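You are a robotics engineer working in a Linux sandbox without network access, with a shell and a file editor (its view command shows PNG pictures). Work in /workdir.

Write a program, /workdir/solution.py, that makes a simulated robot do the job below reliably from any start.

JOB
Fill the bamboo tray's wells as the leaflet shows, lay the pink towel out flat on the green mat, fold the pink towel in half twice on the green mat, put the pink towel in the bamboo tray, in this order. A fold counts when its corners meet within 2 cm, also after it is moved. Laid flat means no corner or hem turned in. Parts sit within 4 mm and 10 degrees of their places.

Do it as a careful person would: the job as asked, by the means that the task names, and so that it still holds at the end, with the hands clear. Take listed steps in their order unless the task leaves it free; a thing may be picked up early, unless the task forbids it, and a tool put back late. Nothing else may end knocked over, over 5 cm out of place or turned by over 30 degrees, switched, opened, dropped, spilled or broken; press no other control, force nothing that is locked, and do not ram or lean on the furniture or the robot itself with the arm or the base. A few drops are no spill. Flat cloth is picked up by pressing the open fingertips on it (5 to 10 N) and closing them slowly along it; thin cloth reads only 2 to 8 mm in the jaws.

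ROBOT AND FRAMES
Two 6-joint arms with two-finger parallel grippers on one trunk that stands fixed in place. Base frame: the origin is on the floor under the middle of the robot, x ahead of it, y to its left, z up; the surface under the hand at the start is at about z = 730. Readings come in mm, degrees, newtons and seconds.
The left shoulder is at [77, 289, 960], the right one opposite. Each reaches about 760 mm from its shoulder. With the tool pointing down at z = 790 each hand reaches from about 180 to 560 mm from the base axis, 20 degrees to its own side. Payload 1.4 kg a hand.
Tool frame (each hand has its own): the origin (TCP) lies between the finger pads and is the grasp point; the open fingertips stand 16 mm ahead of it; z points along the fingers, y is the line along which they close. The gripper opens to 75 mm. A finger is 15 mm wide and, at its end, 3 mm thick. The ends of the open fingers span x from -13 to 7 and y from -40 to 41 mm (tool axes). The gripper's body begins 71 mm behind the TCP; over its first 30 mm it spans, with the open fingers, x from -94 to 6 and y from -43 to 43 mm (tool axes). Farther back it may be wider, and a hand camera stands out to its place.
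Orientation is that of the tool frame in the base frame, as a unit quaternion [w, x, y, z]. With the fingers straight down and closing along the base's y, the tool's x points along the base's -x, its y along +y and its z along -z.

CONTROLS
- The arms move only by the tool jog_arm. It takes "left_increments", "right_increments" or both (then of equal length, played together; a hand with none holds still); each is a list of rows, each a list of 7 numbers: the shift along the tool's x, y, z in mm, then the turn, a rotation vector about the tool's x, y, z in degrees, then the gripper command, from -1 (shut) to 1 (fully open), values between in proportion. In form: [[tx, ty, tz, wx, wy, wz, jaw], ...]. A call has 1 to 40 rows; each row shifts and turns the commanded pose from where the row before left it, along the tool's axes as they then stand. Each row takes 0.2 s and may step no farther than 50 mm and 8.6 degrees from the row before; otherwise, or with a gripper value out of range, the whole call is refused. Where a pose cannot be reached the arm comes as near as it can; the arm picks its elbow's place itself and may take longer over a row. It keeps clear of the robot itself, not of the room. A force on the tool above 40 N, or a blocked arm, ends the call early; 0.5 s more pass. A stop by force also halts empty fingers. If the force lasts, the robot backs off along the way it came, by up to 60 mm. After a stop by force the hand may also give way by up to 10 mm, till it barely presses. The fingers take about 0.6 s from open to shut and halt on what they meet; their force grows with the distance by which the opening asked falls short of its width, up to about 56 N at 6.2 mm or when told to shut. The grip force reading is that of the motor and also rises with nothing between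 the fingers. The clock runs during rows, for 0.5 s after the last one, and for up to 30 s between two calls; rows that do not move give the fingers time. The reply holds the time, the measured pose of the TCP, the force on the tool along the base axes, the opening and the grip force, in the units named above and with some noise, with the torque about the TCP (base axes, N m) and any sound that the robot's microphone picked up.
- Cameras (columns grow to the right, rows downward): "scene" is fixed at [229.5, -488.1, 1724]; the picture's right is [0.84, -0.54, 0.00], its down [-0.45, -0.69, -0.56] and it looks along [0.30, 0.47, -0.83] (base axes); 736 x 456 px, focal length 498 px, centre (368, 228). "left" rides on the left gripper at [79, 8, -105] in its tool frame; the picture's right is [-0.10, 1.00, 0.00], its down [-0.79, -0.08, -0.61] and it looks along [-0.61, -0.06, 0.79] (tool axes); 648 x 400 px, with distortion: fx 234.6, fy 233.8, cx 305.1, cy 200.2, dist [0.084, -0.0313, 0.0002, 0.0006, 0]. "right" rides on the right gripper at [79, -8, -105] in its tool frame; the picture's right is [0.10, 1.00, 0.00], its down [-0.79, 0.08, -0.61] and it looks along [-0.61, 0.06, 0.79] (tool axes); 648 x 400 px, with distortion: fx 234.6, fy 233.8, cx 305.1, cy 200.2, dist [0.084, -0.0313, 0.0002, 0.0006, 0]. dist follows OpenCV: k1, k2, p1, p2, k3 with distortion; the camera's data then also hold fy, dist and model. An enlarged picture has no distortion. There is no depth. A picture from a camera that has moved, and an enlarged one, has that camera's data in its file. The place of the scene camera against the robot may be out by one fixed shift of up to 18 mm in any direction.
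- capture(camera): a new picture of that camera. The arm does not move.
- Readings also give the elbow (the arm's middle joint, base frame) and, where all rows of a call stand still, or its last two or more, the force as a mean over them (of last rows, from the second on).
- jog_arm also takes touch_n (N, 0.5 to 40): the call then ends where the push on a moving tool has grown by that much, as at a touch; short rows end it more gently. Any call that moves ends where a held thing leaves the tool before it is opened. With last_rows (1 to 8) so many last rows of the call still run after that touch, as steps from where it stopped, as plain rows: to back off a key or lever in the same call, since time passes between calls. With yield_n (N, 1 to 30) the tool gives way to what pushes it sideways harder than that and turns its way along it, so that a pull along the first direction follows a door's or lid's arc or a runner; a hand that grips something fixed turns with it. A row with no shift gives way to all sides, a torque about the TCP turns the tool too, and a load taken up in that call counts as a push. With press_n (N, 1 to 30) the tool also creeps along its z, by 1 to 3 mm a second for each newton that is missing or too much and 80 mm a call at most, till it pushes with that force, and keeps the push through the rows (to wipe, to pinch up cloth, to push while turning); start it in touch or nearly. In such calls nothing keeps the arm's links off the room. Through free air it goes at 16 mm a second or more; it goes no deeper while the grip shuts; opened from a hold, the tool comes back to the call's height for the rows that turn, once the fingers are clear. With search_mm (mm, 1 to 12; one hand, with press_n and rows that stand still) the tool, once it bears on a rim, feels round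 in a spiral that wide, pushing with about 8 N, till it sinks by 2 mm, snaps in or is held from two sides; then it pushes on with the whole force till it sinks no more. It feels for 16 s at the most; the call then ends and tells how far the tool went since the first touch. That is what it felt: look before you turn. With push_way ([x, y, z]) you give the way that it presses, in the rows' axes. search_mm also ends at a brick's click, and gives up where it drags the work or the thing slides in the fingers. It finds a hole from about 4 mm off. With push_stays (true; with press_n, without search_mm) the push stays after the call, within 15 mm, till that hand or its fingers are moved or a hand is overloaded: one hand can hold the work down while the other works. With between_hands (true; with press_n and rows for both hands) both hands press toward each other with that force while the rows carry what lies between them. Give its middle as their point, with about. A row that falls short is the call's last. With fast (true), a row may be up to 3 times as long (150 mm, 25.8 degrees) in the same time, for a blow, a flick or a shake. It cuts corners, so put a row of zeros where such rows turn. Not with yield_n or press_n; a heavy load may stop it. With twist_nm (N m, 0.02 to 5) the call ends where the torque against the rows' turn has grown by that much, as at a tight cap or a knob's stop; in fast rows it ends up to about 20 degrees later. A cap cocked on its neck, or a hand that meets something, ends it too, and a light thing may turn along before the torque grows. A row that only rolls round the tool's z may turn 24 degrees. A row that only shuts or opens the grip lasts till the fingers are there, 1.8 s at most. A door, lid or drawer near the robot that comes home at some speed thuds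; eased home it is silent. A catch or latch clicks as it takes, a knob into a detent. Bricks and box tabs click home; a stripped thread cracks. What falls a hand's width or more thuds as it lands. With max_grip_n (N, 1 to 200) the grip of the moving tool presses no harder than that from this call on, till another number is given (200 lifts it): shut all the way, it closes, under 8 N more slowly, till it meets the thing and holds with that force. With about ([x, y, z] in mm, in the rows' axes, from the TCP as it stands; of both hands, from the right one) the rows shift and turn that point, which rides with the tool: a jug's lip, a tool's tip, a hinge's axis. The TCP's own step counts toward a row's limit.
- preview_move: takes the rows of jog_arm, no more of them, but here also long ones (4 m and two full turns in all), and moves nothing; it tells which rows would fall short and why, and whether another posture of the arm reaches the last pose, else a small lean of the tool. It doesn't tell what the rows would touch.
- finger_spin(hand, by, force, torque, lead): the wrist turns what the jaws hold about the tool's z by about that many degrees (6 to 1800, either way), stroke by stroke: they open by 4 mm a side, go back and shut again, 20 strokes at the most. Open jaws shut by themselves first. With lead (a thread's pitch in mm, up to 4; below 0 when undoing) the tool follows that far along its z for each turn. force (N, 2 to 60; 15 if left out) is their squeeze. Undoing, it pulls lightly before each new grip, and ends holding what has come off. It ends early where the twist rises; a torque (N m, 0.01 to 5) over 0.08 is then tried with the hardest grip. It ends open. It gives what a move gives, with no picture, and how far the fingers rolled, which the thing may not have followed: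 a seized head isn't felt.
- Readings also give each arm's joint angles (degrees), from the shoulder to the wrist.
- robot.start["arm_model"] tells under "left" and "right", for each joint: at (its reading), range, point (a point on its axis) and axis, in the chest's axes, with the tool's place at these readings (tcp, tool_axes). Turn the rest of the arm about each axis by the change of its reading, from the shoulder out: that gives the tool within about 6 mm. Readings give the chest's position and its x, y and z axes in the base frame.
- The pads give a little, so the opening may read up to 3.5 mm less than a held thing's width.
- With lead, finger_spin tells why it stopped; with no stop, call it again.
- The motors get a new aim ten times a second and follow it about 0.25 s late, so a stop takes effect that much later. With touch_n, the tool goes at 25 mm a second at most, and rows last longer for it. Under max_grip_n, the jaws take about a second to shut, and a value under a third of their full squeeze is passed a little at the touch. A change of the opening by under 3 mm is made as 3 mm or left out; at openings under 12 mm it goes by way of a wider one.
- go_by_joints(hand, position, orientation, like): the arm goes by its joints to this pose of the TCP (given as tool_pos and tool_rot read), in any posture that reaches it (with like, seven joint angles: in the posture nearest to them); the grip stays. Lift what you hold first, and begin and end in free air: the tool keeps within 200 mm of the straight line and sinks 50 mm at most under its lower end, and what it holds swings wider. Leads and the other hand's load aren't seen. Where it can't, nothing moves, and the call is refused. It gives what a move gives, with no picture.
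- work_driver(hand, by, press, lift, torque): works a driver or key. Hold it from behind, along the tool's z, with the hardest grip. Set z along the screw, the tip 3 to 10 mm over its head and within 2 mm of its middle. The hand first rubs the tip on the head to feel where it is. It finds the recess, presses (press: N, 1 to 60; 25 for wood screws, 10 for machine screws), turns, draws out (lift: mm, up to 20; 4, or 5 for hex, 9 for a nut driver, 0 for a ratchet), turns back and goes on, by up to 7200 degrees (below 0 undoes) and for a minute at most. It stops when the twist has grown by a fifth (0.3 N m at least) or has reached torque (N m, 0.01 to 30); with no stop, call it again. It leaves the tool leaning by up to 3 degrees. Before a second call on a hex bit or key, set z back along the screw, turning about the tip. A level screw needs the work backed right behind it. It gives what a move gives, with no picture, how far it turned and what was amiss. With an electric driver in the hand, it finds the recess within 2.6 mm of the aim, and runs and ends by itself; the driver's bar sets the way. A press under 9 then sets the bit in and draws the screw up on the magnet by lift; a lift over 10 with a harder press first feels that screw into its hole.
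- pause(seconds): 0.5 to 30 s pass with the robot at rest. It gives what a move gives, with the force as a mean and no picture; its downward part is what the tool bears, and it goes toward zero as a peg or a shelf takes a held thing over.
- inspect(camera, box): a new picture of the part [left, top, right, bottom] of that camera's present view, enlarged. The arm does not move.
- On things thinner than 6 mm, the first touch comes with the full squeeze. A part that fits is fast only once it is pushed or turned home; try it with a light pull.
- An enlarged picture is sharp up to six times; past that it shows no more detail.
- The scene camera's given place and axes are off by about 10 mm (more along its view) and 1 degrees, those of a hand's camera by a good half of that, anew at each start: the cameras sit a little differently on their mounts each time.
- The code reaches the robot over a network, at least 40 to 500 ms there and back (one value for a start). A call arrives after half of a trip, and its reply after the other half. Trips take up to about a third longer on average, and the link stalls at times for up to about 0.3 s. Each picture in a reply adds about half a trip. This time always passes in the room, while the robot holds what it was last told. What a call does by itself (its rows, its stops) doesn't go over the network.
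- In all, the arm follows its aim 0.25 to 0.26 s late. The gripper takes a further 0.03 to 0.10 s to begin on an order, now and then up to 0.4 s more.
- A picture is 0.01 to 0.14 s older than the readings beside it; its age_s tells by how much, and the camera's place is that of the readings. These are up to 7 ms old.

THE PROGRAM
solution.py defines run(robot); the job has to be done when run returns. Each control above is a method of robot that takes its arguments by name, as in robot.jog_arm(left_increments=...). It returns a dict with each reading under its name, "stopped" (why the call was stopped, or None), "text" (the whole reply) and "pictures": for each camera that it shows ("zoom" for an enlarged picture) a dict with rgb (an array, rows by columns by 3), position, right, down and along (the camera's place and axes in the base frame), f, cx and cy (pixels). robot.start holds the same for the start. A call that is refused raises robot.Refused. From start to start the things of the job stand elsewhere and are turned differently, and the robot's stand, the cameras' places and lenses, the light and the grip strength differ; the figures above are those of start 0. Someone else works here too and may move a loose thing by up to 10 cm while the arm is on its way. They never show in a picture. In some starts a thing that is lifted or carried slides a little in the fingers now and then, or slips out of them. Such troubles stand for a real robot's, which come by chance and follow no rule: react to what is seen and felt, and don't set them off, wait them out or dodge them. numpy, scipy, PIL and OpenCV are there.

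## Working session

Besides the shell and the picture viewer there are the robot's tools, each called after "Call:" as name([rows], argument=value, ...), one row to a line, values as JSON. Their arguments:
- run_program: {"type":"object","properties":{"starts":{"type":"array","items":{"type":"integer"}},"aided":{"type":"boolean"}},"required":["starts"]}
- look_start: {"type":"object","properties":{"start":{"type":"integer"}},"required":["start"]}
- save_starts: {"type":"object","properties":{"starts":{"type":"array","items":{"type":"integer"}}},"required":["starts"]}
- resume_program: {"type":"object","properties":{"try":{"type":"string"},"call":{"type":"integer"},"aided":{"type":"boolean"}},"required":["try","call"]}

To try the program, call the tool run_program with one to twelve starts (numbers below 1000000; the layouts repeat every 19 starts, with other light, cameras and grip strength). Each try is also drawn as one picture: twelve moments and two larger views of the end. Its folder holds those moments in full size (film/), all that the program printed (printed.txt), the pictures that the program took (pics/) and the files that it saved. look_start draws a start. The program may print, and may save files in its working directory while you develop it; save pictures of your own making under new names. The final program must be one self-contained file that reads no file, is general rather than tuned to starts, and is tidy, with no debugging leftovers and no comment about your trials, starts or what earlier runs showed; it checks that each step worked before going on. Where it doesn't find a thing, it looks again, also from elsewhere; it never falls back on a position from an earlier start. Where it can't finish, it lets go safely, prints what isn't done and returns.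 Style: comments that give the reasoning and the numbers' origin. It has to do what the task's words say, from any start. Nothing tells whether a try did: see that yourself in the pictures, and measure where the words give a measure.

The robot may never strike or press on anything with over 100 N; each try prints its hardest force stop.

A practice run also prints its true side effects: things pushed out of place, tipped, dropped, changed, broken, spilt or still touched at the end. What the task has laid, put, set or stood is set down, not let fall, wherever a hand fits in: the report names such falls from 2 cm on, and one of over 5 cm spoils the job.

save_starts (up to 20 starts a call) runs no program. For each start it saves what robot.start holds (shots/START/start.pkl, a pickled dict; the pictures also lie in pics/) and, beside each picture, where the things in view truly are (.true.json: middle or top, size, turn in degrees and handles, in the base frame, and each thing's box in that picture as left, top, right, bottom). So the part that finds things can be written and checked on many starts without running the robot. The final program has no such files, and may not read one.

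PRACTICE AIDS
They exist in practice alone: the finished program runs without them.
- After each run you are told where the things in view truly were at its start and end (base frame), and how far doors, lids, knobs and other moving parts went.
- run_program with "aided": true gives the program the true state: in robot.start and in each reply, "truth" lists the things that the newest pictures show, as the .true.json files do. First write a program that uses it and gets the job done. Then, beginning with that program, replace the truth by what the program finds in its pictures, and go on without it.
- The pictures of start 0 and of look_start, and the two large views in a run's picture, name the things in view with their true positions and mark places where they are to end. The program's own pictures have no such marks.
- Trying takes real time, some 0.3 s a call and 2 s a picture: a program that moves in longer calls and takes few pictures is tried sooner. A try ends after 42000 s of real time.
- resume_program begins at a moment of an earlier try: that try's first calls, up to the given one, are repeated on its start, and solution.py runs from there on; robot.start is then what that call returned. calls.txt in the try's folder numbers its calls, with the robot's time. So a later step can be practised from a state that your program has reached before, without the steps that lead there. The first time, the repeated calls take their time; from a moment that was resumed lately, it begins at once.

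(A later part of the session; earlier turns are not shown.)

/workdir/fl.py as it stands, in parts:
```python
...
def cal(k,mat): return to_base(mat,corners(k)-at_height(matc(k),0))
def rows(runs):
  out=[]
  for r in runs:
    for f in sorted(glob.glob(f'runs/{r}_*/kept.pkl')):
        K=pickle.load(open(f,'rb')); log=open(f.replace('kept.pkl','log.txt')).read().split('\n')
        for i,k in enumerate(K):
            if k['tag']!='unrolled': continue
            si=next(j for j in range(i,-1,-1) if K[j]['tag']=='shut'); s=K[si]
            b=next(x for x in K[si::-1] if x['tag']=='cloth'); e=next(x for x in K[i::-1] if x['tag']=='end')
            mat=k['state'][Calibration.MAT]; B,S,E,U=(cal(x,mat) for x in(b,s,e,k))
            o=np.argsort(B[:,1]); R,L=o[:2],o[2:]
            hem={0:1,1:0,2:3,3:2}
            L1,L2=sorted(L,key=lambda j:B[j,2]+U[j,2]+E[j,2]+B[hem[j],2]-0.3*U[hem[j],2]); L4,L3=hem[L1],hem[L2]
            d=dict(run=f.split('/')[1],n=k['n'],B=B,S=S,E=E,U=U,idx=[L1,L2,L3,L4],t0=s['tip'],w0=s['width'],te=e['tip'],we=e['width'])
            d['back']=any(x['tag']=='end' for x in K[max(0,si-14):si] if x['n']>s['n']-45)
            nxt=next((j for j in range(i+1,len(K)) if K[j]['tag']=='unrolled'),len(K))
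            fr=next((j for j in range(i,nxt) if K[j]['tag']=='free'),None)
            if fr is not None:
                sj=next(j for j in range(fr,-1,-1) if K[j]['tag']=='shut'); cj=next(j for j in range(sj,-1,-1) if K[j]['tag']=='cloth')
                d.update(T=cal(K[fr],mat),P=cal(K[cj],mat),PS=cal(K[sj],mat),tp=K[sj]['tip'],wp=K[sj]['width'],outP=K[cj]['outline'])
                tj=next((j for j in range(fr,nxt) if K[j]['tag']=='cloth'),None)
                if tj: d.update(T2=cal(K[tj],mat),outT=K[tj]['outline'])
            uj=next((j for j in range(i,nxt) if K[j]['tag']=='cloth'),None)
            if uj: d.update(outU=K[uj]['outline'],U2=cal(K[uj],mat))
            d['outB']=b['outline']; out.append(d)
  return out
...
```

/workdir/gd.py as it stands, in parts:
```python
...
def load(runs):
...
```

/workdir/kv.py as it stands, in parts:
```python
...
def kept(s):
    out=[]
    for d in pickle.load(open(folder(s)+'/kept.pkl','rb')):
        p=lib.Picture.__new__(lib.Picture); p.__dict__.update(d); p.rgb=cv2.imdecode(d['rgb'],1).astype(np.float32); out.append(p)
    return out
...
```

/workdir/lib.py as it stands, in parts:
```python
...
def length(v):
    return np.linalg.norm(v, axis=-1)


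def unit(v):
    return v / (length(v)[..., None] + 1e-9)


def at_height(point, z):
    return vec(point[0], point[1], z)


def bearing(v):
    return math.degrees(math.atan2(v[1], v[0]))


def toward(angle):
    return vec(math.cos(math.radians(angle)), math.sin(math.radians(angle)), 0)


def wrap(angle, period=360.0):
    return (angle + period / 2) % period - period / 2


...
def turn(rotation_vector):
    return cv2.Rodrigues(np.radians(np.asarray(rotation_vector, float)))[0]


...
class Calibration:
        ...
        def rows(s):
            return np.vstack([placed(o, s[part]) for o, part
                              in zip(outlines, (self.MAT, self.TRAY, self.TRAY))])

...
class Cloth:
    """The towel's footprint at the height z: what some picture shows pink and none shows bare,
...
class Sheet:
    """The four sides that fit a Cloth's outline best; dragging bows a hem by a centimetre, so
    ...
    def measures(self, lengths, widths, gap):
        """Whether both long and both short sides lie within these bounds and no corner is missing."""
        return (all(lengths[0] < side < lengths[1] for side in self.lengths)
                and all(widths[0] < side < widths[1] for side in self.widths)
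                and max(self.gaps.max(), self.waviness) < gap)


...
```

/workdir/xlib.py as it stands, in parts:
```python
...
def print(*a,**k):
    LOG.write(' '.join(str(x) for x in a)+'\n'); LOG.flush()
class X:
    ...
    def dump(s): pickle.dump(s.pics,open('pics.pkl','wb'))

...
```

View /workdir/v/a.png

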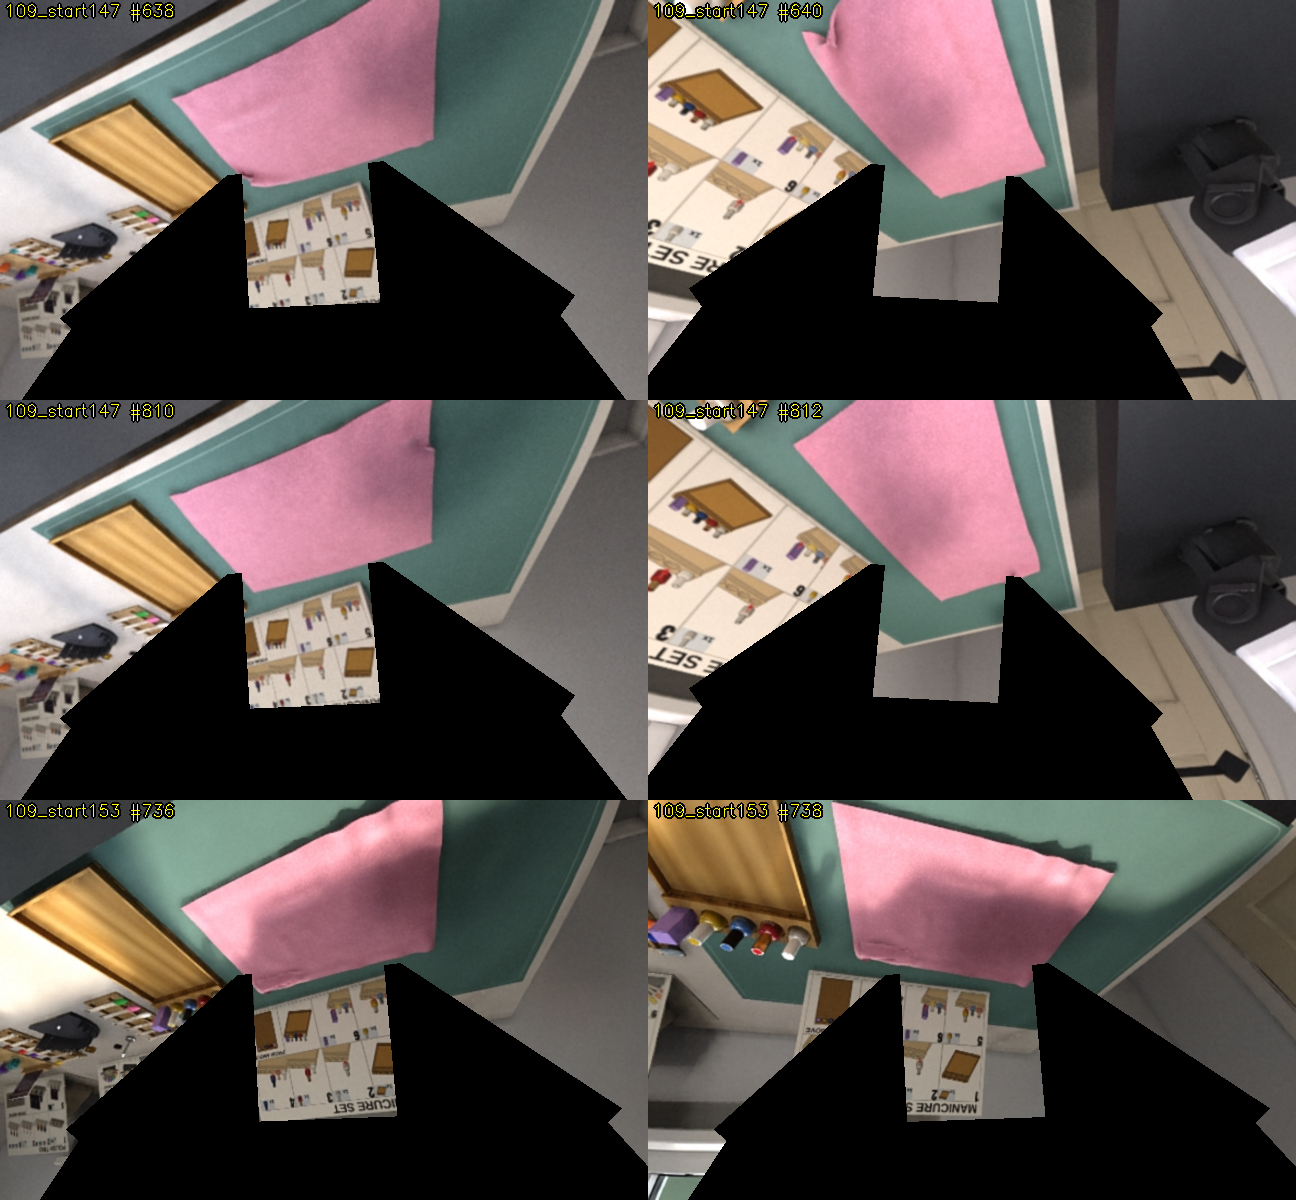

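```bash
cd /workdir && cat > t102.py <<'E'
import pickle,glob,numpy as np,sys,os
from lib import *
from fl import cal
np.set_printoptions(suppress=True,linewidth=200,precision=1)
if not os.path.exists('strips.pkl'):
  S=[]
  for f in sorted(sum((glob.glob(f'runs/{r}_*/kept.pkl') for r in('104','105','106','108','109')),[])):
    K=pickle.load(open(f,'rb'))
    for i,k in enumerate(K):
        if k['tag']!='cloth' or not 54000<k['area']<66000: continue
        c=Cloth.__new__(Cloth); c.outline=k['outline']; sh=Sheet(c,Y)
        if not sh.measures((385,430),(122,158),18): continue
        C=cal(k,k['state'][Calibration.MAT]); o=np.argsort(C[:,1]); ends=[]
        for pair in(o[:2],o[2:]):
            a,b=sorted(pair,key=lambda j:C[j,2]); ends.append([(C[b]-C[a])@sh.along,(C[b]-C[a])@sh.across])
        if abs(np.array(ends)).max()>70: continue
        S.append(dict(run=f.split('/')[1],n=k['n'],outline=k['outline'],C=C,ends=np.array(ends)))
  pickle.dump(S,open('strips.pkl','wb'))
S=pickle.load(open('strips.pkl','rb')); R=[]
for s in S:
    c=Cloth.__new__(Cloth); c.outline=s['outline']; sh=Sheet(c,Y)
    a=(s['outline']-sh.middle)@sh.along; b=(s['outline']-sh.middle)@sh.across
    for e,sg in enumerate((-1,1)):
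        w=[]
        for d in(15,25,40,60,90):
            m=abs(a-sg*((sg*a).max()-d))<6; w.append(b[m&(b>0)].mean()-b[m&(b<0)].mean())
        R.append([*s['ends'][e],*w,sh.widths[e],e])
        if np.hypot(*s['ends'][e])>14: print(s['run'],s['n'],np.array(R[-1]))
R=np.array(R); print(len(R)); m=abs(R[:,0])<10
for j in range(2,8):
    x=abs(R[m,1]); p=np.polyfit(x,R[m,j],1); g=m&(abs(R[:,1])<12); print(j,p,(R[m,j]-np.polyval(p,x)).std().round(2),np.percentile(R[g,j],[5,50,90,95,99]))
E
python t102.py
```

```text
104_start59 310 [ 10.  -11.  141.2 140.1 141.2 141.3 141.9 144.3   0. ]
104_start64 506 [  2.5 -14.1 141.  141.3 140.7 140.1 139.5 139.4   0. ]
104_start64 506 [  0.6  18.  143.9 143.  141.2 141.9 140.5 140.9   1. ]
104_start64 525 [  1.9 -14.  117.1 143.7 143.6 142.6 141.5 142.4   0. ]
104_start64 525 [  2.2  19.  143.2 142.4 141.4 141.4 140.6 141.5   1. ]
104_start65 325 [ 14.7 -40.9 139.7 153.9 152.1 149.  146.5 152.1   0. ]
104_start65 325 [ 14.1 -16.8 145.7 145.6 145.8 145.9 147.9 146.9   1. ]
104_start65 650 [ -2.6 -14.9 145.  142.9 142.1 141.5 141.7 143.8   1. ]
104_start69 652 [  2.8 -14.  143.8 142.7 143.8 142.6 142.3 142.5   0. ]
104_start77 471 [ -7.4 -25.6 135.9 137.3 138.3 139.5 138.1 136.2   0. ]
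105_start81 773 [ -1.1 -14.  146.2 147.6 147.8 145.1 143.9 145.8   1. ]
105_start82 835 [  0.6 -23.  147.9 147.9 146.8 145.8 145.4 147.1   0. ]
105_start83 257 [  5.4 -14.2 140.3 140.3 141.2 140.  139.9 140.9   0. ]
105_start84 466 [  3.8 -14.1 143.8 143.6 143.  143.1 142.5 141.2   0. ]
105_start87 399 [  4.9 -17.  127.3 142.  144.  142.5 141.2 146.9   0. ]
105_start96 259 [  5.1 -18.3 132.8 136.8 139.9 141.9 142.2 138.1   0. ]
105_start96 418 [ -0.5  15.  140.5 142.  141.7 140.1 141.  138.3   0. ]
105_start96 643 [ -0.6 -18.  144.3 146.  144.2 148.3 147.9 147.1   1. ]
106_start100 134 [ -1.9  16.  142.7 140.4 140.  140.1 138.3 139.4   0. ]
108_start126 302 [ 12.   14.   93.4 135.7 130.8 132.3 133.9 133.6   0. ]
108_start133 151 [ 28.    4.1 129.7 129.9 130.4 134.3 140.  129.9   0. ]
108_start137 122 [  4.   19.   63.3 124.3 127.9 132.1 138.  127.2   0. ]
108_start139 134 [ -1.3 -17.  145.8 144.5 145.  142.6 141.8 147.9   1. ]
108_start139 153 [ 23.9  -5.4  61.1 137.2 137.2 133.6 137.3 137.9   0. ]
108_start139 153 [ -6.3 -14.9 140.9 145.7 144.  144.  142.  149.5   1. ]
108_start141 165 [  2.2  22.  145.4 144.1 142.7 142.8 143.4 145.2   0. ]
108_start142 123 [  2.3  18.1  65.9 130.  131.7 133.5 134.5 131.6   0. ]
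109_start145 477 [ 33.1  -5.3 130.7 146.7 143.5 137.  132.  143.6   0. ]
109_start147 671 [ 31.   27.  120.3 138.2 138.3 140.1 140.9 137.8   0. ]
109_start147 844 [-27.9  13.2  85.1 138.2 136.9 137.9 142.9 140.8   1. ]
109_start153 772 [ -3.5  25.3 148.  148.  144.5 142.4 138.8 145.9   0. ]
109_start160 397 [  1.7 -15.  148.  148.  148.3 147.7 146.5 148.9   1. ]
109_start160 792 [ -4.4 -14.9 145.6 145.7 146.9 145.7 146.  144.8   1. ]
294
2 [  0.2 129.7] 24.15 [ 69.5 140.9 146.5 147.8 149.9]
3 [  0.2 139.7] 6.5 [132.  142.  146.3 147.4 149.2]
4 [  0.2 139.9] 3.69 [133.6 141.7 145.6 146.3 147.8]
5 [  0.3 138.6] 3.09 [134.1 140.8 144.1 145.2 146.8]
6 [  0.3 137.9] 2.93 [134.8 139.9 143.6 144.5 146.4]
7 [  0.2 140.1] 4.55 [133.2 141.8 146.6 148.4 151.3]
```

```bash
cd /workdir && cat > t103.py <<'E'
import pickle,numpy as np,itertools,sys,re
from lib import *
np.set_printoptions(suppress=True,linewidth=220,precision=1)
R=pickle.load(open('flips.pkl','rb')); rows=[]
def sheet(o,way):
    c=Cloth.__new__(Cloth); c.outline=o; return Sheet(c,way)
for d in R:
    if 'T2' not in d or d['run'][:3]=='108': continue
    U,P,PS,T=(d[k][d['idx']] for k in('U','P','PS','T2'))
    def frame(o,C):
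        c=C.mean(0)-o.mean(0); sh=sheet(o,turn(Z*-35)@unit(at_height(c,0))); return sh,np.stack([sh.along,sh.across]).T
    su,AU=frame(d['outU'],d['U2']); sp,AP=frame(d['outP'],P); st,AT=frame(d['outT'],T)
    u,p,t=(U-U[0])@AU,(P-P[0])@AP,(T-T[0])@AT
    if abs(p).max()>30: continue
    pin=(d['tp']-P[0])@AP; f=lambda v:' '.join(f'{a:3.0f},{b:3.0f}' for a,b in np.reshape(v,(-1,2)))
    mx=max(length(a-b) for a in t for b in t)
    rows.append(dict(run=d['run'],u=u,p=p,t=t,pin=pin,w=d['wp'],mx=mx,dir0=bearing(sp.along),dir1=bearing(st.along),ps=(PS-d['tp'])@AP,z=PS[:,2]-730))
if __name__=='__main__':
  for r in sorted(rows,key=lambda r:r['pin'][1]):
    print(r['run'][:3]+r['run'][9:].ljust(4),'P',f(r['p'][1:]),'| dT',f((r['t']-r['p'])[1:]),'| m%2.0f'%r['mx'],'pin',f(r['pin']),'w%.1f'%r['w'],'dir %4.0f %4.0f'%(r['dir0'],r['dir1']),'| shut',f(r['ps']))
  D=np.array([(r['t']-r['p'])[1:].ravel() for r in rows]); print(len(D),D.mean(0),D.std(0))
  D=np.array([(r['p']-r['u'])[1:].ravel() for r in rows]); print(len(D),D.mean(0),D.std(0))
E
python t103.py
```

```text
10141   P  -4,-21   7,-28 -12,-23 | dT  -5, -4   1, -1   5,  0 | m30 pin -34, 40 w13.6 dir -145    0 | shut   6,-31  21,-47  31,-48  11,-50
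10140   P   3,-11   3,-13 -20,-16 | dT   4,  2  -1, -5   8, -4 | m23 pin -42, 40 w12.5 dir -158   -9 | shut  13,-33  22,-38  29,-42 -16,-42
10245   P  -4,-22  -3,-12 -21,-10 | dT   6, -1   6,  4  10,  5 | m23 pin -50, 43 w14.5 dir -147    5 | shut   5,-31  12,-54  14,-46   9,-38
109152  P   1, -9   4,-12 -14,-11 | dT  12,  4   6, -0  11, -4 | m19 pin -43, 44 w13.1 dir -162    2 | shut   8,-40  20,-46  32,-44 -17,-44
109160  P   3,-14   6,-19 -10,-19 | dT   4,  3  -4, -2  -1, -6 | m27 pin -46, 44 w13.9 dir -145 -107 | shut  16,-24  21,-41  22,-49  18,-51
109150  P   2,-10   7,-10 -14, -7 | dT   7,  1   6, -1  14, -6 | m17 pin -40, 44 w12.5 dir -165    3 | shut  15,-38  27,-39  33,-39 -14,-39
10138   P  -2,-13   9,-20  -3,-14 | dT   9,  6   9,  4  11,  8 | m25 pin -36, 45 w13.8 dir -149   -2 | shut  19,-27   9,-48  25,-53  13,-44
109152  P  -1, -8  -5,-12 -19,-10 | dT   5,  4   1, -6  -2,-12 | m31 pin -44, 45 w15.0 dir -166    3 | shut  22,-29  35,-37  35,-43 -17,-48
109143  P   4, -7   5, -9 -15, -7 | dT   3, -2   1, -4   5, -9 | m19 pin -38, 45 w12.9 dir -167    3 | shut  13,-39  20,-44  32,-41 -18,-37
10467   P   6, -8  -4,-21 -15,-15 | dT   1,  3  -1, -1   4,  4 | m23 pin -43, 45 w13.1 dir -148    3 | shut  10,-31  15,-40  22,-52  15,-51
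10465   P  -2,-15  -9,-13 -18,-12 | dT  12,  6   7,  6  11,  8 | m18 pin -49, 45 w13.0 dir -146 -123 | shut  14,-33  13,-44  15,-39   9,-37
10469   P  -0, -6  -2, -1 -15,  7 | dT  13,  4   8,  4  16,  1 | m16 pin -41, 46 w13.2 dir -164   -4 | shut  18,-38  33,-36  17,-34   3,-34
09536   P  -0,-15  -7,-12 -21, -4 | dT  -6, -2   5,  5  10,  5 | m18 pin -44, 46 w12.6 dir -148   -1 | shut   5,-36  19,-47  12,-45   8,-43
10146   P   1,-12  19,-11   3, -4 | dT   6,  6   4,  3   7,  2 | m25 pin -33, 47 w12.9 dir -146 -119 | shut  17,-38  19,-49  28,-46  18,-44
10473   P   6, -8  -5,-10 -13, -5 | dT   2, -1   4, -6   4, -9 | m18 pin -41, 47 w13.2 dir -162   -7 | shut  17,-34  35,-36  25,-47 -17,-36
10587   P   1, -6  -5, -3 -22, -1 | dT  12,  3  13,  3  15, -2 | m20 pin -45, 47 w12.6 dir -155    2 | shut  20,-37  31,-39  20,-39  -5,-34
10149   P  -1, -7  10, -7  -0, -2 | dT   7,  3   5, -0   5, -7 | m17 pin -32, 47 w14.7 dir -156    2 | shut  23,-31  29,-38  34,-43 -20,-29
109147  P   2, -7   9, -2  -9, -2 | dT   4, -0   2, -1   4, -7 | m17 pin -37, 48 w11.9 dir -157   -3 | shut  22,-41  23,-49  28,-43 -17,-34
09532   P   3, -7  -5, -6 -17,  2 | dT   8, -2  10, -1  13, -7 | m16 pin -42, 48 w11.7 dir -152   -5 | shut  27,-34  33,-42  14,-41  -2,-35
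10253   P  -4,-14  20, -7  -7, -7 | dT   2,  3   4,  1  13,  3 | m26 pin -35, 48 w13.0 dir -147   -1 | shut   6,-34   7,-46  22,-43   7,-51
10471   P   2, -8  -1, -5 -16, -1 | dT  14,  6  11, -1  12, -9 | m22 pin -42, 48 w12.7 dir -158  -16 | shut  23,-31  29,-24  17,-30  -7,-33
109150  P   1, -5   6, -7 -12, -5 | dT  10,  1   5, -7  10,-11 | m18 pin -42, 49 w13.0 dir -164    4 | shut  13,-45  18,-47  31,-45 -18,-39
109143  P   2, -8   2, -9 -17, -8 | dT  -5,  1  -4,  4   1,  8 | m16 pin -47, 49 w15.8 dir -154    4 | shut  14,-45   9,-54  18,-54   9,-46
109159  P   1, -5   6, -6  -8, -7 | dT   7,  3   2, -4   1,-11 | m21 pin -40, 49 w12.6 dir -157   14 | shut  19,-40  21,-44  35,-41   8,-53
10578   P   0, -7   1, -5 -12, -4 | dT   8,  6   2, -1   7, -4 | m15 pin -42, 49 w12.8 dir -163    2 | shut  34,-27  37,-32  37,-30 -12,-41
109148  P   1, -5  -7, -6 -17, -1 | dT  12,  2  16,  4  17, -0 | m13 pin -42, 50 w11.8 dir -154   -3 | shut  23,-36  26,-44  15,-41  -3,-38
09523   P   3,-11  -4,-10 -11, -7 | dT   8,  4  11,  3  14,  6 | m13 pin -47, 50 w14.5 dir -153  -93 | shut   8,-42  16,-49  17,-52  10,-44
109159  P  -3,-13   5, -6 -11, -3 | dT  -3, -2   2, -0   7,  2 | m16 pin -47, 51 w12.9 dir -144   18 | shut  21,-41  16,-55  18,-51  12,-44
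10585   P  -2, -8  -8, -3 -23, -3 | dT  10,  6  13,  2  15, -3 | m16 pin -47, 51 w13.8 dir -160    1 | shut  24,-38  29,-46  33,-40 -19,-37
109153  P   0, -8  20, -6   3,-10 | dT   1,  3  -1, -3   2,  8 | m20 pin -31, 51 w14.4 dir -150    2 | shut  21,-42  24,-49  29,-41  13,-52
109157  P  -2, -9   2,-12 -17,-11 | dT  12,  6   4,  0   6,  1 | m21 pin -50, 51 w13.9 dir -147  -88 | shut  19,-38  10,-50  17,-56  17,-49
10585   P   1, -7   3, -3 -15, -4 | dT  12,  0  10, -6  14,-11 | m16 pin -46, 52 w12.9 dir -157    5 | shut  25,-39  28,-45  35,-36 -17,-43
09533   P  -2,-10  -0, -6 -17, -4 | dT   3,  4   1, -1   1,  0 | m17 pin -52, 52 w14.6 dir -145   -6 | shut  16,-38  15,-52  16,-52  11,-45
09519   P  -2,-10   1, -5 -16, -3 | dT  13,  5  12,  4  16,  4 | m14 pin -44, 52 w13.9 dir -152   -3 | shut   6,-48   8,-56  18,-50   9,-45
10470   P   0, -8   2,-11 -17,-13 | dT   9, -5   2, -7   6, -2 | m20 pin -47, 52 w13.0 dir -150   -5 | shut  20,-36  22,-46  13,-54  16,-48
109147  P -27, 15   6,  1 -13, -1 | dT  16, -1  -7, -4  -0, -8 | m23 pin -44, 52 w12.4 dir -158    1 | shut  37,-17  18,-31  35,-40  -9,-40
10596   P  -3,-16  21,  1  -0,  4 | dT   5,  5  -2, -4   4,  3 | m20 pin -31, 52 w13.2 dir -150   -3 | shut  15,-42  21,-52  20,-39  15,-36
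10584   P   0,-10 -11, -6 -19, -3 | dT  13,  3  11, -1  12, -2 | m20 pin -45, 53 w11.1 dir -142 -106 | shut  26,-31  26,-42  15,-59  10,-53
10475   P  -1, -5   6, -3 -13,  0 | dT   7,  4   6,  4   9, 11 | m19 pin -43, 54 w14.1 dir -152   -9 | shut  15,-40  11,-53  15,-52  15,-39
09527   P   2, -8   1,  1 -15,  2 | dT  13,  4  17,  3  22,  7 | m18 pin -49, 54 w14.6 dir -143 -120 | shut   8,-49  15,-52  22,-47  14,-41
09526   P   5, -9  -2, -0 -14,  9 | dT   1,  5   5,  8   5, 10 | m28 pin -43, 54 w12.2 dir -142   10 | shut   7,-45  19,-52  16,-45   9,-38
09520   P  -0, -7   0, -2 -14,  4 | dT  14,  7  16,  5  20,  6 | m16 pin -47, 54 w15.0 dir -150   -1 | shut   4,-50   7,-55  15,-51   9,-38
10248   P  -4, -7  23,  4   1,  9 | dT  -8, -4  -9, -7  -3,  1 | m27 pin -31, 55 w13.5 dir -147   -1 | shut  16,-43  14,-55  18,-41   6,-37
10579   P   1, -9   9,  1  -9, -1 | dT  20, -9  25,-10  30, -7 | m35 pin -46, 56 w14.6 dir -142   -1 | shut  10,-44   7,-56  17,-48  15,-42
10583   P  -3,-10   2, -2 -18, -3 | dT  10,  4   9,  1  16,  5 | m14 pin -47, 56 w13.2 dir -144   20 | shut  12,-46  24,-52  23,-51  10,-48
09531   P  -3, -7   0,  0 -17, -1 | dT  12,  5  13,  2  17,  6 | m13 pin -51, 56 w15.1 dir -146   -1 | shut  10,-49  13,-56  20,-51  12,-46
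109148  P  -2, -4  -1,  5 -16,  6 | dT  13,  5  10,  2  13, -5 | m14 pin -45, 56 w12.2 dir -159   -1 | shut  20,-42  24,-47  20,-41 -15,-42
109157  P   2, -7   5, -2 -12, -2 | dT   7,  5   2,  1   8,  3 | m13 pin -41, 56 w12.5 dir -151  -84 | shut   6,-48  12,-52  15,-50  11,-48
109153  P   2, -8  10, -5  -8, -4 | dT  -7,  1   6,  2   9,  5 | m21 pin -43, 57 w13.0 dir -143    5 | shut   9,-46  14,-54  21,-48  11,-50
10250   P   0, -7  -3, -1 -20, 10 | dT   2,  3   2,  2   5,  6 | m25 pin -49, 57 w16.5 dir -154   -3 | shut  21,-46  30,-50  17,-54   7,-37
10580   P  -2, -6  22,  5  -2, 10 | dT  -1,  0  -3, -1   5,  0 | m25 pin -36, 57 w13.5 dir -151  -80 | shut  17,-51  17,-57  23,-45  17,-38
10578   P   2,-11   5, -6 -12, -4 | dT   2, -0   3, -4   7,  1 | m16 pin -46, 57 w14.5 dir -147   -4 | shut  25,-32  28,-44  24,-44  15,-46
109145  P  -0, -4   8,  2 -12,  2 | dT   5, -1   2, -5   7,  2 | m17 pin -45, 59 w15.2 dir -149   -3 | shut  21,-45  24,-49  14,-52  17,-42
10588   P  -2, -5  -2, -0 -18,  3 | dT   6,  1   4,  3   8,  8 | m21 pin -47, 60 w12.8 dir -154   -0 | shut  23,-45  23,-52  13,-49  13,-43
10590   P  -2, -5  19,  1   6,  3 | dT   1, -0  -1, -1   1, -2 | m19 pin -34, 61 w12.7 dir -151    4 | shut  18,-52  19,-58  24,-48  20,-51
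10590   P   3, -7  -4, -5 -14, -2 | dT   9,  4  13,  0  17,  1 | m13 pin -47, 61 w12.0 dir -154    3 | shut  12,-47  24,-50  23,-54  12,-53
10464   P   3, 19  -5, 11  10,  1 | dT  12,  5  16,  9  13,  7 | m28 pin -40, 62 w14.0 dir -149   14 | shut  17,-53   9,-32   9,-41  24,-48
10588   P  -2, -6   3,  1 -11,  4 | dT   7, -0   4, -3   5,  0 | m15 pin -46, 63 w13.0 dir -148   -3 | shut  23,-38  17,-54  12,-50  16,-38
58 [ 6.5  2.1  5.4 -0.1  9.  -0. ] [6.  3.2 6.4 4.  6.3 6. ]
58 [ 0.1 -0.2 -0.9 -1.2 -3.3 -3.6] [0.7 0.6 1.2 1.1 7.5 2.1]
```

```bash
cd /workdir && python - <<'E'
import re
s=open('fl.py').read()
s=s.replace("outP=K[cj]['outline'])","outP=K[cj]['outline'],toolp=K[sj]['tool'],np_=K[sj]['n'],ncl=K[cj]['n'])")
open('fl.py','w').write(s)
E
python fl.py 095 101 102 104 105 106 108 109 && cat > t104.py <<'E'
from t103 import *
import t103
RR=[d for d in R if 'T2' in d and d['run'][:3]!='108']
out=[]
for r in rows:
    d=next(d for d in RR if d['run']==r['run'] and d['wp']==r['w']); A=d['toolp'][1]; al=toward(r['dir0']); ac=np.cross(al,Z)
    log=open(f"runs/{d['run']}/log.txt").read().split('\n')
    sl=[l for l in log if ' SLID' in l and int(l.split()[0][1:])<d['np_']][-2:]
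    z=[float(re.findall(r'\[([^\]]*)\]',l)[-1 if 'SLIDE' in l else 0].split()[-1])-730 for l in sl]
    out.append((r['ps'][3,0],f"{r['run'][:3]+r['run'][9:].ljust(4)} L4shut {r['ps'][3,0]:4.0f} dL4x {(r['t']-r['p'])[3,1]:4.0f} dir {r['dir0']:4.0f} lean {np.degrees(np.arcsin(A[:,2]@al)):4.0f} pitch {np.degrees(np.arcsin(A[:,2]@ac)):4.0f} head {wrap(bearing(-A[:,0])-r['dir0']):4.0f} tipz {d['tp'][2]-730:4.1f} pin-L4 {r['pin'][0]-r['p'][3,0]:4.0f},{r['pin'][1]-r['p'][3,1]:3.0f} slide dL4 {(r['p']-r['u'])[3].round()} slidez {np.round(z)} at {d['tp'][:2].round()} zL4 {d['P'][d['idx'][3],2]-730:.0f}"))
for _,l in sorted(out): print(l)
E
python t104.py
```

```text
174
10149   L4shut  -20 dL4x   -7 dir -156 lean  -16 pitch   -1 head  -90 tipz  7.8 pin-L4  -32, 49 slide dL4 [-1. -0.] slidez [26. 15.] at [356.  83.] zL4 21
10585   L4shut  -19 dL4x   -3 dir -160 lean  -15 pitch   -2 head  -90 tipz 10.4 pin-L4  -23, 54 slide dL4 [-1. -1.] slidez [27. 14.] at [366.  89.] zL4 21
109143  L4shut  -18 dL4x   -9 dir -167 lean  -15 pitch   -1 head  -90 tipz  7.9 pin-L4  -23, 52 slide dL4 [-5. -3.] slidez [25. 13.] at [357.  81.] zL4 22
109150  L4shut  -18 dL4x  -11 dir -164 lean  -16 pitch   -1 head  -90 tipz  9.4 pin-L4  -30, 54 slide dL4 [-3. -3.] slidez [25. 13.] at [388.  84.] zL4 22
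10473   L4shut  -17 dL4x   -9 dir -162 lean  -16 pitch   -0 head  -91 tipz 11.2 pin-L4  -27, 52 slide dL4 [-2. -2.] slidez [25. 14.] at [358.  87.] zL4 25
109152  L4shut  -17 dL4x   -4 dir -162 lean  -15 pitch   -1 head  -90 tipz  9.5 pin-L4  -29, 55 slide dL4 [-2. -1.] slidez [25. 13.] at [393.  83.] zL4 20
10585   L4shut  -17 dL4x  -11 dir -157 lean  -15 pitch   -0 head  -90 tipz  9.0 pin-L4  -31, 56 slide dL4 [-4. -3.] slidez [25. 14.] at [369.  89.] zL4 22
109147  L4shut  -17 dL4x   -7 dir -157 lean  -15 pitch   -1 head  -91 tipz 10.5 pin-L4  -28, 50 slide dL4 [-2. -2.] slidez [25. 14.] at [360.  83.] zL4 22
109152  L4shut  -17 dL4x  -12 dir -166 lean  -16 pitch   -1 head  -90 tipz  9.5 pin-L4  -25, 55 slide dL4 [-2. -2.] slidez [25. 13.] at [390.  87.] zL4 20
10140   L4shut  -16 dL4x   -4 dir -158 lean  -15 pitch   -0 head  -90 tipz  9.0 pin-L4  -22, 56 slide dL4 [-8. -7.] slidez [25. 14.] at [359.  94.] zL4 19
109148  L4shut  -15 dL4x   -5 dir -159 lean  -15 pitch   -0 head  -90 tipz  8.0 pin-L4  -28, 50 slide dL4 [-4. -2.] slidez [26. 14.] at [364.  88.] zL4 23
109150  L4shut  -14 dL4x   -6 dir -165 lean  -15 pitch   -1 head  -90 tipz  9.3 pin-L4  -26, 51 slide dL4 [-4. -3.] slidez [26. 13.] at [387.  83.] zL4 21
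10578   L4shut  -12 dL4x   -4 dir -163 lean  -16 pitch   -1 head  -90 tipz  8.4 pin-L4  -30, 54 slide dL4 [-2. -3.] slidez [26. 14.] at [361.  90.] zL4 21
109147  L4shut   -9 dL4x   -8 dir -158 lean  -15 pitch   -0 head  -90 tipz  9.5 pin-L4  -31, 53 slide dL4 [-6. -4.] slidez [26. 14.] at [362.  91.] zL4 23
10471   L4shut   -7 dL4x   -9 dir -158 lean  -15 pitch   -1 head  -90 tipz  9.1 pin-L4  -26, 49 slide dL4 [-8. -3.] slidez [26. 15.] at [359.  96.] zL4 24
10587   L4shut   -5 dL4x   -2 dir -155 lean  -15 pitch   -1 head  -90 tipz  9.5 pin-L4  -23, 48 slide dL4 [-11.  -5.] slidez [26. 14.] at [367.  89.] zL4 22
109148  L4shut   -3 dL4x   -0 dir -154 lean  -15 pitch   -1 head  -90 tipz 10.2 pin-L4  -25, 51 slide dL4 [-9. -4.] slidez [26. 14.] at [364.  92.] zL4 22
09532   L4shut   -2 dL4x   -7 dir -152 lean  -16 pitch   -0 head  -90 tipz  9.9 pin-L4  -25, 46 slide dL4 [-8. -5.] slidez [26. 15.] at [365.  83.] zL4 23
10469   L4shut    3 dL4x    1 dir -164 lean  -15 pitch   -1 head  -89 tipz  8.9 pin-L4  -27, 39 slide dL4 [-6. -4.] slidez [26. 13.] at [358.  82.] zL4 23
10248   L4shut    6 dL4x    1 dir -147 lean  -16 pitch    1 head   89 tipz  9.1 pin-L4  -32, 46 slide dL4 [-3. -3.] slidez [26. 15.] at [370.  86.] zL4 24
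10253   L4shut    7 dL4x    3 dir -147 lean  -15 pitch    1 head   90 tipz 10.4 pin-L4  -28, 55 slide dL4 [-4. -4.] slidez [25. 15.] at [363.  94.] zL4 26
10250   L4shut    7 dL4x    6 dir -154 lean  -16 pitch    1 head   90 tipz  6.3 pin-L4  -29, 47 slide dL4 [-6. -7.] slidez [25. 15.] at [365.  94.] zL4 29
09536   L4shut    8 dL4x    5 dir -148 lean  -15 pitch    1 head   90 tipz  9.2 pin-L4  -24, 50 slide dL4 [-7. -6.] slidez [25. 15.] at [394.  88.] zL4 22
109159  L4shut    8 dL4x  -11 dir -157 lean  -16 pitch   -1 head  -90 tipz 10.5 pin-L4  -32, 56 slide dL4 [-2. -2.] slidez [24. 14.] at [381.  88.] zL4 23
09519   L4shut    9 dL4x    4 dir -152 lean  -15 pitch    1 head   90 tipz 10.1 pin-L4  -28, 55 slide dL4 [-6. -5.] slidez [25. 15.] at [394.  87.] zL4 23
109143  L4shut    9 dL4x    8 dir -154 lean  -16 pitch    1 head   89 tipz  8.6 pin-L4  -30, 57 slide dL4 [-4. -0.] slidez [27. 14.] at [363.  94.] zL4 21
10465   L4shut    9 dL4x    8 dir -146 lean  -16 pitch    2 head   90 tipz 10.1 pin-L4  -31, 58 slide dL4 [ 51. -15.] slidez [25. 14.] at [399. 174.] zL4 24
09526   L4shut    9 dL4x   10 dir -142 lean  -16 pitch    1 head   89 tipz 11.3 pin-L4  -28, 45 slide dL4 [-7. -6.] slidez [24. 15.] at [391.  90.] zL4 21
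09520   L4shut    9 dL4x    6 dir -150 lean  -16 pitch    1 head   89 tipz  9.8 pin-L4  -34, 50 slide dL4 [-4. -2.] slidez [26. 15.] at [369.  96.] zL4 22
10245   L4shut    9 dL4x    5 dir -147 lean  -16 pitch    1 head   90 tipz  8.6 pin-L4  -29, 53 slide dL4 [-4. -5.] slidez [26. 15.] at [389.  92.] zL4 22
09523   L4shut   10 dL4x    6 dir -153 lean  -15 pitch    7 head   91 tipz 15.0 pin-L4  -35, 57 slide dL4 [-4. -3.] slidez [25. 15.] at [365.  95.] zL4 23
10583   L4shut   10 dL4x    5 dir -144 lean  -15 pitch    1 head   89 tipz  9.4 pin-L4  -29, 58 slide dL4 [-6. -6.] slidez [24. 14.] at [388. 100.] zL4 24
10584   L4shut   10 dL4x   -2 dir -142 lean  -15 pitch    1 head   89 tipz 10.0 pin-L4  -26, 57 slide dL4 [-3. -5.] slidez [24. 15.] at [401. 174.] zL4 26
109153  L4shut   11 dL4x    5 dir -143 lean  -16 pitch    2 head   89 tipz 12.5 pin-L4  -34, 61 slide dL4 [-3. -2.] slidez [25. 16.] at [367. 101.] zL4 22
10141   L4shut   11 dL4x    0 dir -145 lean  -16 pitch    2 head   89 tipz 10.3 pin-L4  -23, 63 slide dL4 [-1. -3.] slidez [25. 15.] at [390.  95.] zL4 18
09533   L4shut   11 dL4x    0 dir -145 lean  -16 pitch    2 head   90 tipz 10.0 pin-L4  -35, 56 slide dL4 [-4. -4.] slidez [25. 16.] at [370. 102.] zL4 22
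109157  L4shut   11 dL4x    3 dir -151 lean  -15 pitch    1 head   90 tipz  9.3 pin-L4  -29, 59 slide dL4 [-2. -3.] slidez [26. 15.] at [396.  91.] zL4 21
10590   L4shut   12 dL4x    1 dir -154 lean  -16 pitch    2 head   89 tipz 13.5 pin-L4  -34, 63 slide dL4 [-4. -4.] slidez [25. 14.] at [369. 104.] zL4 23
09531   L4shut   12 dL4x    6 dir -146 lean  -16 pitch    1 head   89 tipz  8.4 pin-L4  -33, 57 slide dL4 [-5. -5.] slidez [24. 15.] at [365. 100.] zL4 21
109159  L4shut   12 dL4x    2 dir -144 lean  -16 pitch    1 head   89 tipz  8.2 pin-L4  -36, 54 slide dL4 [-3. -4.] slidez [25. 15.] at [387.  97.] zL4 20
10588   L4shut   13 dL4x    8 dir -154 lean  -16 pitch    1 head   89 tipz  7.1 pin-L4  -29, 57 slide dL4 [-4. -3.] slidez [24. 15.] at [365.  97.] zL4 21
109153  L4shut   13 dL4x    8 dir -150 lean  -15 pitch    1 head   90 tipz 10.3 pin-L4  -34, 61 slide dL4 [-5. -3.] slidez [26. 15.] at [360.  96.] zL4 21
10138   L4shut   13 dL4x    8 dir -149 lean  -16 pitch    1 head   90 tipz 10.2 pin-L4  -33, 58 slide dL4 [-6. -4.] slidez [24. 14.] at [394.  94.] zL4 21
09527   L4shut   14 dL4x    7 dir -143 lean  -16 pitch    1 head   89 tipz 13.0 pin-L4  -33, 51 slide dL4 [-5. -4.] slidez [24. 14.] at [404. 169.] zL4 22
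10596   L4shut   15 dL4x    3 dir -150 lean  -15 pitch    1 head   89 tipz  9.3 pin-L4  -31, 48 slide dL4 [-4. -2.] slidez [26. 16.] at [362.  98.] zL4 20
10579   L4shut   15 dL4x   -7 dir -142 lean  -16 pitch    1 head   89 tipz  8.4 pin-L4  -37, 57 slide dL4 [-6. -5.] slidez [24. 15.] at [398.  99.] zL4 21
10475   L4shut   15 dL4x   11 dir -152 lean  -15 pitch    1 head   89 tipz 11.8 pin-L4  -30, 53 slide dL4 [-7. -5.] slidez [25. 15.] at [364.  99.] zL4 22
10467   L4shut   15 dL4x    4 dir -148 lean  -15 pitch    2 head   89 tipz  9.5 pin-L4  -28, 60 slide dL4 [-6. -3.] slidez [25. 15.] at [366.  94.] zL4 22
10578   L4shut   15 dL4x    1 dir -147 lean  -16 pitch    2 head   90 tipz  7.3 pin-L4  -34, 61 slide dL4 [-4. -3.] slidez [25. 15.] at [367. 102.] zL4 23
10470   L4shut   16 dL4x   -2 dir -150 lean  -16 pitch    2 head   89 tipz  9.4 pin-L4  -30, 64 slide dL4 [-3. -2.] slidez [25. 15.] at [367.  94.] zL4 21
10588   L4shut   16 dL4x    0 dir -148 lean  -16 pitch    2 head   90 tipz  7.4 pin-L4  -36, 59 slide dL4 [-3. -4.] slidez [24. 15.] at [364. 106.] zL4 23
109145  L4shut   17 dL4x    2 dir -149 lean  -16 pitch    1 head   89 tipz  8.0 pin-L4  -33, 57 slide dL4 [-6. -3.] slidez [24. 14.] at [366. 101.] zL4 24
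10580   L4shut   17 dL4x    0 dir -151 lean  -15 pitch    1 head   90 tipz 14.0 pin-L4  -34, 47 slide dL4 [-3. -4.] slidez [25. 16.] at [369.  98.] zL4 21
109157  L4shut   17 dL4x    1 dir -147 lean  -16 pitch    1 head   90 tipz  7.5 pin-L4  -33, 62 slide dL4 [-2. -4.] slidez [24. 15.] at [397.  97.] zL4 22
109160  L4shut   18 dL4x   -6 dir -145 lean  -16 pitch    2 head   89 tipz  7.8 pin-L4  -36, 63 slide dL4 [-1. -3.] slidez [24. 13.] at [399. 173.] zL4 19
10146   L4shut   18 dL4x    2 dir -146 lean  -16 pitch    1 head   90 tipz 12.3 pin-L4  -36, 51 slide dL4 [-4. -3.] slidez [24. 14.] at [397. 174.] zL4 20
10590   L4shut   20 dL4x   -2 dir -151 lean  -15 pitch    1 head   90 tipz 10.6 pin-L4  -41, 58 slide dL4 [-1. -2.] slidez [24. 14.] at [368. 103.] zL4 19
10464   L4shut   24 dL4x    7 dir -149 lean  -16 pitch    2 head   89 tipz  8.0 pin-L4  -50, 61 slide dL4 [-1. -1.] slidez [26. 15.] at [383.  99.] zL4 15
```

```bash
cd /workdir; cat > t105.py <<'E'
import pickle,numpy as np,re
from lib import *
np.set_printoptions(suppress=True,linewidth=200,precision=1)
R=pickle.load(open('flips.pkl','rb')); F=pickle.load(open('flats.pkl','rb')); rows=[]
for d in R:
    if int(d['run'][:3])<104: continue
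    B,S,E,U=(d[k][d['idx']] for k in 'BSEU'); al=unit(at_height(B[0]+B[1]-B[2]-B[3],0)); A=np.stack([al,np.cross(al,Z)]).T
    m=lambda P:(P[:2]@A).mean(0); q=(U-U[0])@A
    if d['back'] or abs(q[3,0]-q[2,0])>30 or abs(q[1]).max()>20 or abs((B[2]-B[3])@A).max()>16 or q[3,0]>q[2,0] or abs(q[2]).max()>40: continue
    f=[f for f in F if f['run']==d['run'] and f['flat'] and f['n']<d['n']][-1]
    log=[l for l in open(f"runs/{d['run']}/log.txt") if ' SPREAD ' in l and int(l.split()[0][1:])<f['n']]
    rows.append(dict(run=int(d['run'][:3]),gap=q[2,0]-q[3,0],S=q[1,0]+q[2,0]-q[3,0],out=1.0*('True' in log[-1]),near=f['L'][0],far=f['L'][1],late=(m(U)-m(E))[0],drag=(m(B)-m(S))[0],in3=((d['t0']-B[2])@A)[0],in4=((d['t0']-B[3])@A)[0],
      r=((B[2]-B[3])@A)[0],l=((B[1]-B[0])@A)[0],rx=((B[2]-B[3])@A)[1],lx=((B[1]-B[0])@A)[1],len1=length(B[0]-B[3]),len2=length(B[1]-B[2]),x3=((d['t0']-B[2])@A)[1],x4=((d['t0']-B[3])@A)[1],mx=max(length(a-b) for a in q for b in q)))
X={k:np.array([r[k] for r in rows]) for k in rows[0]}; X['new']=1.0*(X['run']>=108)
def fit(y,names):
    M=np.c_[np.ones(len(y)),np.column_stack([X[n]-X[n].mean() for n in names])]; w=np.ones(len(y))
    for _ in range(10):
        b=np.linalg.lstsq(M*w[:,None],y*w,rcond=None)[0]; r=y-M@b; w=1/np.sqrt(1+(r/6)**2)
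    se=r.std()*np.sqrt(np.diag(np.linalg.inv(M.T@M)))
    return ' '.join(f'{n} {x:.2f}±{e:.2f}' for n,x,e in zip(['c']+names,b,se))+f" sd {y.std():.1f} -> {r.std():.1f}"
if __name__=='__main__':
  print(len(rows))
  for o in(0,1):
    m=(X['out']==o); print('out',o,m.sum(),{k:(round(X[k][m].mean(),1),round(X[k][m].std(),1)) for k in X if k not in('run','out')})
  for names in(['out','new'],['out','new','drag'],['new','r','l'],['new','r','drag','late'],['new','r','drag','in4','len1','len2','near','far','out','x3','x4']): print('gap',fit(X['gap'],names))
  for names in(['out','new'],['new','r','in3','in4','x3','x4','len1','len2','out']): print('drag',fit(X['drag'],names))
E
python t105.py | sed 's/np.float64//g'; grep -n "SKEW" -B1 -A3 p6_104.txt | head -60
```

```text
104
out 0 46 {'gap': ((16.5), (4.5)), 'S': ((15.4), (3.5)), 'near': ((406.8), (4.8)), 'far': ((417.9), (3.8)), 'late': ((5.6), (3.9)), 'drag': ((19.1), (5.0)), 'in3': ((29.4), (2.9)), 'in4': ((31.8), (2.5)), 'r': ((2.4), (3.2)), 'l': ((-0.3), (2.3)), 'rx': ((-7.3), (2.8)), 'lx': ((-9.9), (2.9)), 'len1': ((415.7), (2.1)), 'len2': ((413.0), (1.7)), 'x3': ((51.5), (4.6)), 'x4': ((44.2), (4.0)), 'mx': ((20.5), (4.1)), 'new': ((0.5), (0.5))}
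out 1 58 {'gap': ((14.4), (5.6)), 'S': ((14.6), (4.7)), 'near': ((416.2), (4.5)), 'far': ((407.4), (5.3)), 'late': ((7.0), (4.4)), 'drag': ((16.6), (5.1)), 'in3': ((28.5), (2.7)), 'in4': ((32.6), (3.0)), 'r': ((4.1), (2.7)), 'l': ((1.2), (2.3)), 'rx': ((-6.3), (4.0)), 'lx': ((-7.3), (2.1)), 'len1': ((415.8), (2.2)), 'len2': ((412.9), (1.5)), 'x3': ((50.8), (3.6)), 'x4': ((44.5), (5.1)), 'mx': ((18.9), (4.6)), 'new': ((0.4), (0.5))}
gap c 14.97±0.48 out -2.69±0.96 new 3.46±0.96 sd 5.2 -> 4.9
gap c 15.18±0.41 out -0.78±0.85 new 3.58±0.82 drag 0.47±0.08 sd 5.2 -> 4.2
gap c 15.05±0.43 new 3.00±0.88 r -0.59±0.18 l -0.39±0.22 sd 5.2 -> 4.4
gap c 15.17±0.38 new 2.77±0.83 r -0.62±0.13 drag 0.42±0.08 late -0.05±0.10 sd 5.2 -> 3.9
gap c 15.29±0.36 new 3.54±0.84 r -0.30±0.20 drag 0.38±0.10 in4 -0.30±0.19 len1 -0.26±0.26 len2 -0.09±0.24 near 0.18±0.09 far -0.04±0.08 out -2.39±1.43 x3 -0.10±0.12 x4 -0.07±0.11 sd 5.2 -> 3.6
drag c 17.64±0.50 out -4.29±1.01 new 1.07±1.01 sd 5.2 -> 5.1
drag c 17.86±0.37 new 0.82±0.82 r -0.66±nan in3 -0.23±nan in4 -0.89±nan x3 -0.22±0.13 x4 -0.07±0.12 len1 1.20±0.24 len2 -0.76±0.24 out -1.43±0.80 sd 5.2 -> 3.7
394-# the left: the jaws close askew by this many degrees, and so join the halves that far apart.
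395:SKEW = 6
396-
397-
398-def fold_along(rig, cloth, sheet, work):
--
407-
408:    plans = [plan_pinch(rig, hand, end - 14 * SIDE[hand] * sheet.along, bearing(-SIDE[hand] * sheet.along) + SKEW)
409-             for hand, end in zip(HANDS, sheet.corners.mean(1)[::-1])]
410-    if max(plan.cost for plan in plans) == math.inf:
411-        return False/workdir/t105.py:19: RuntimeWarning: invalid value encountered in sqrt
  se=r.std()*np.sqrt(np.diag(np.linalg.inv(M.T@M)))
```

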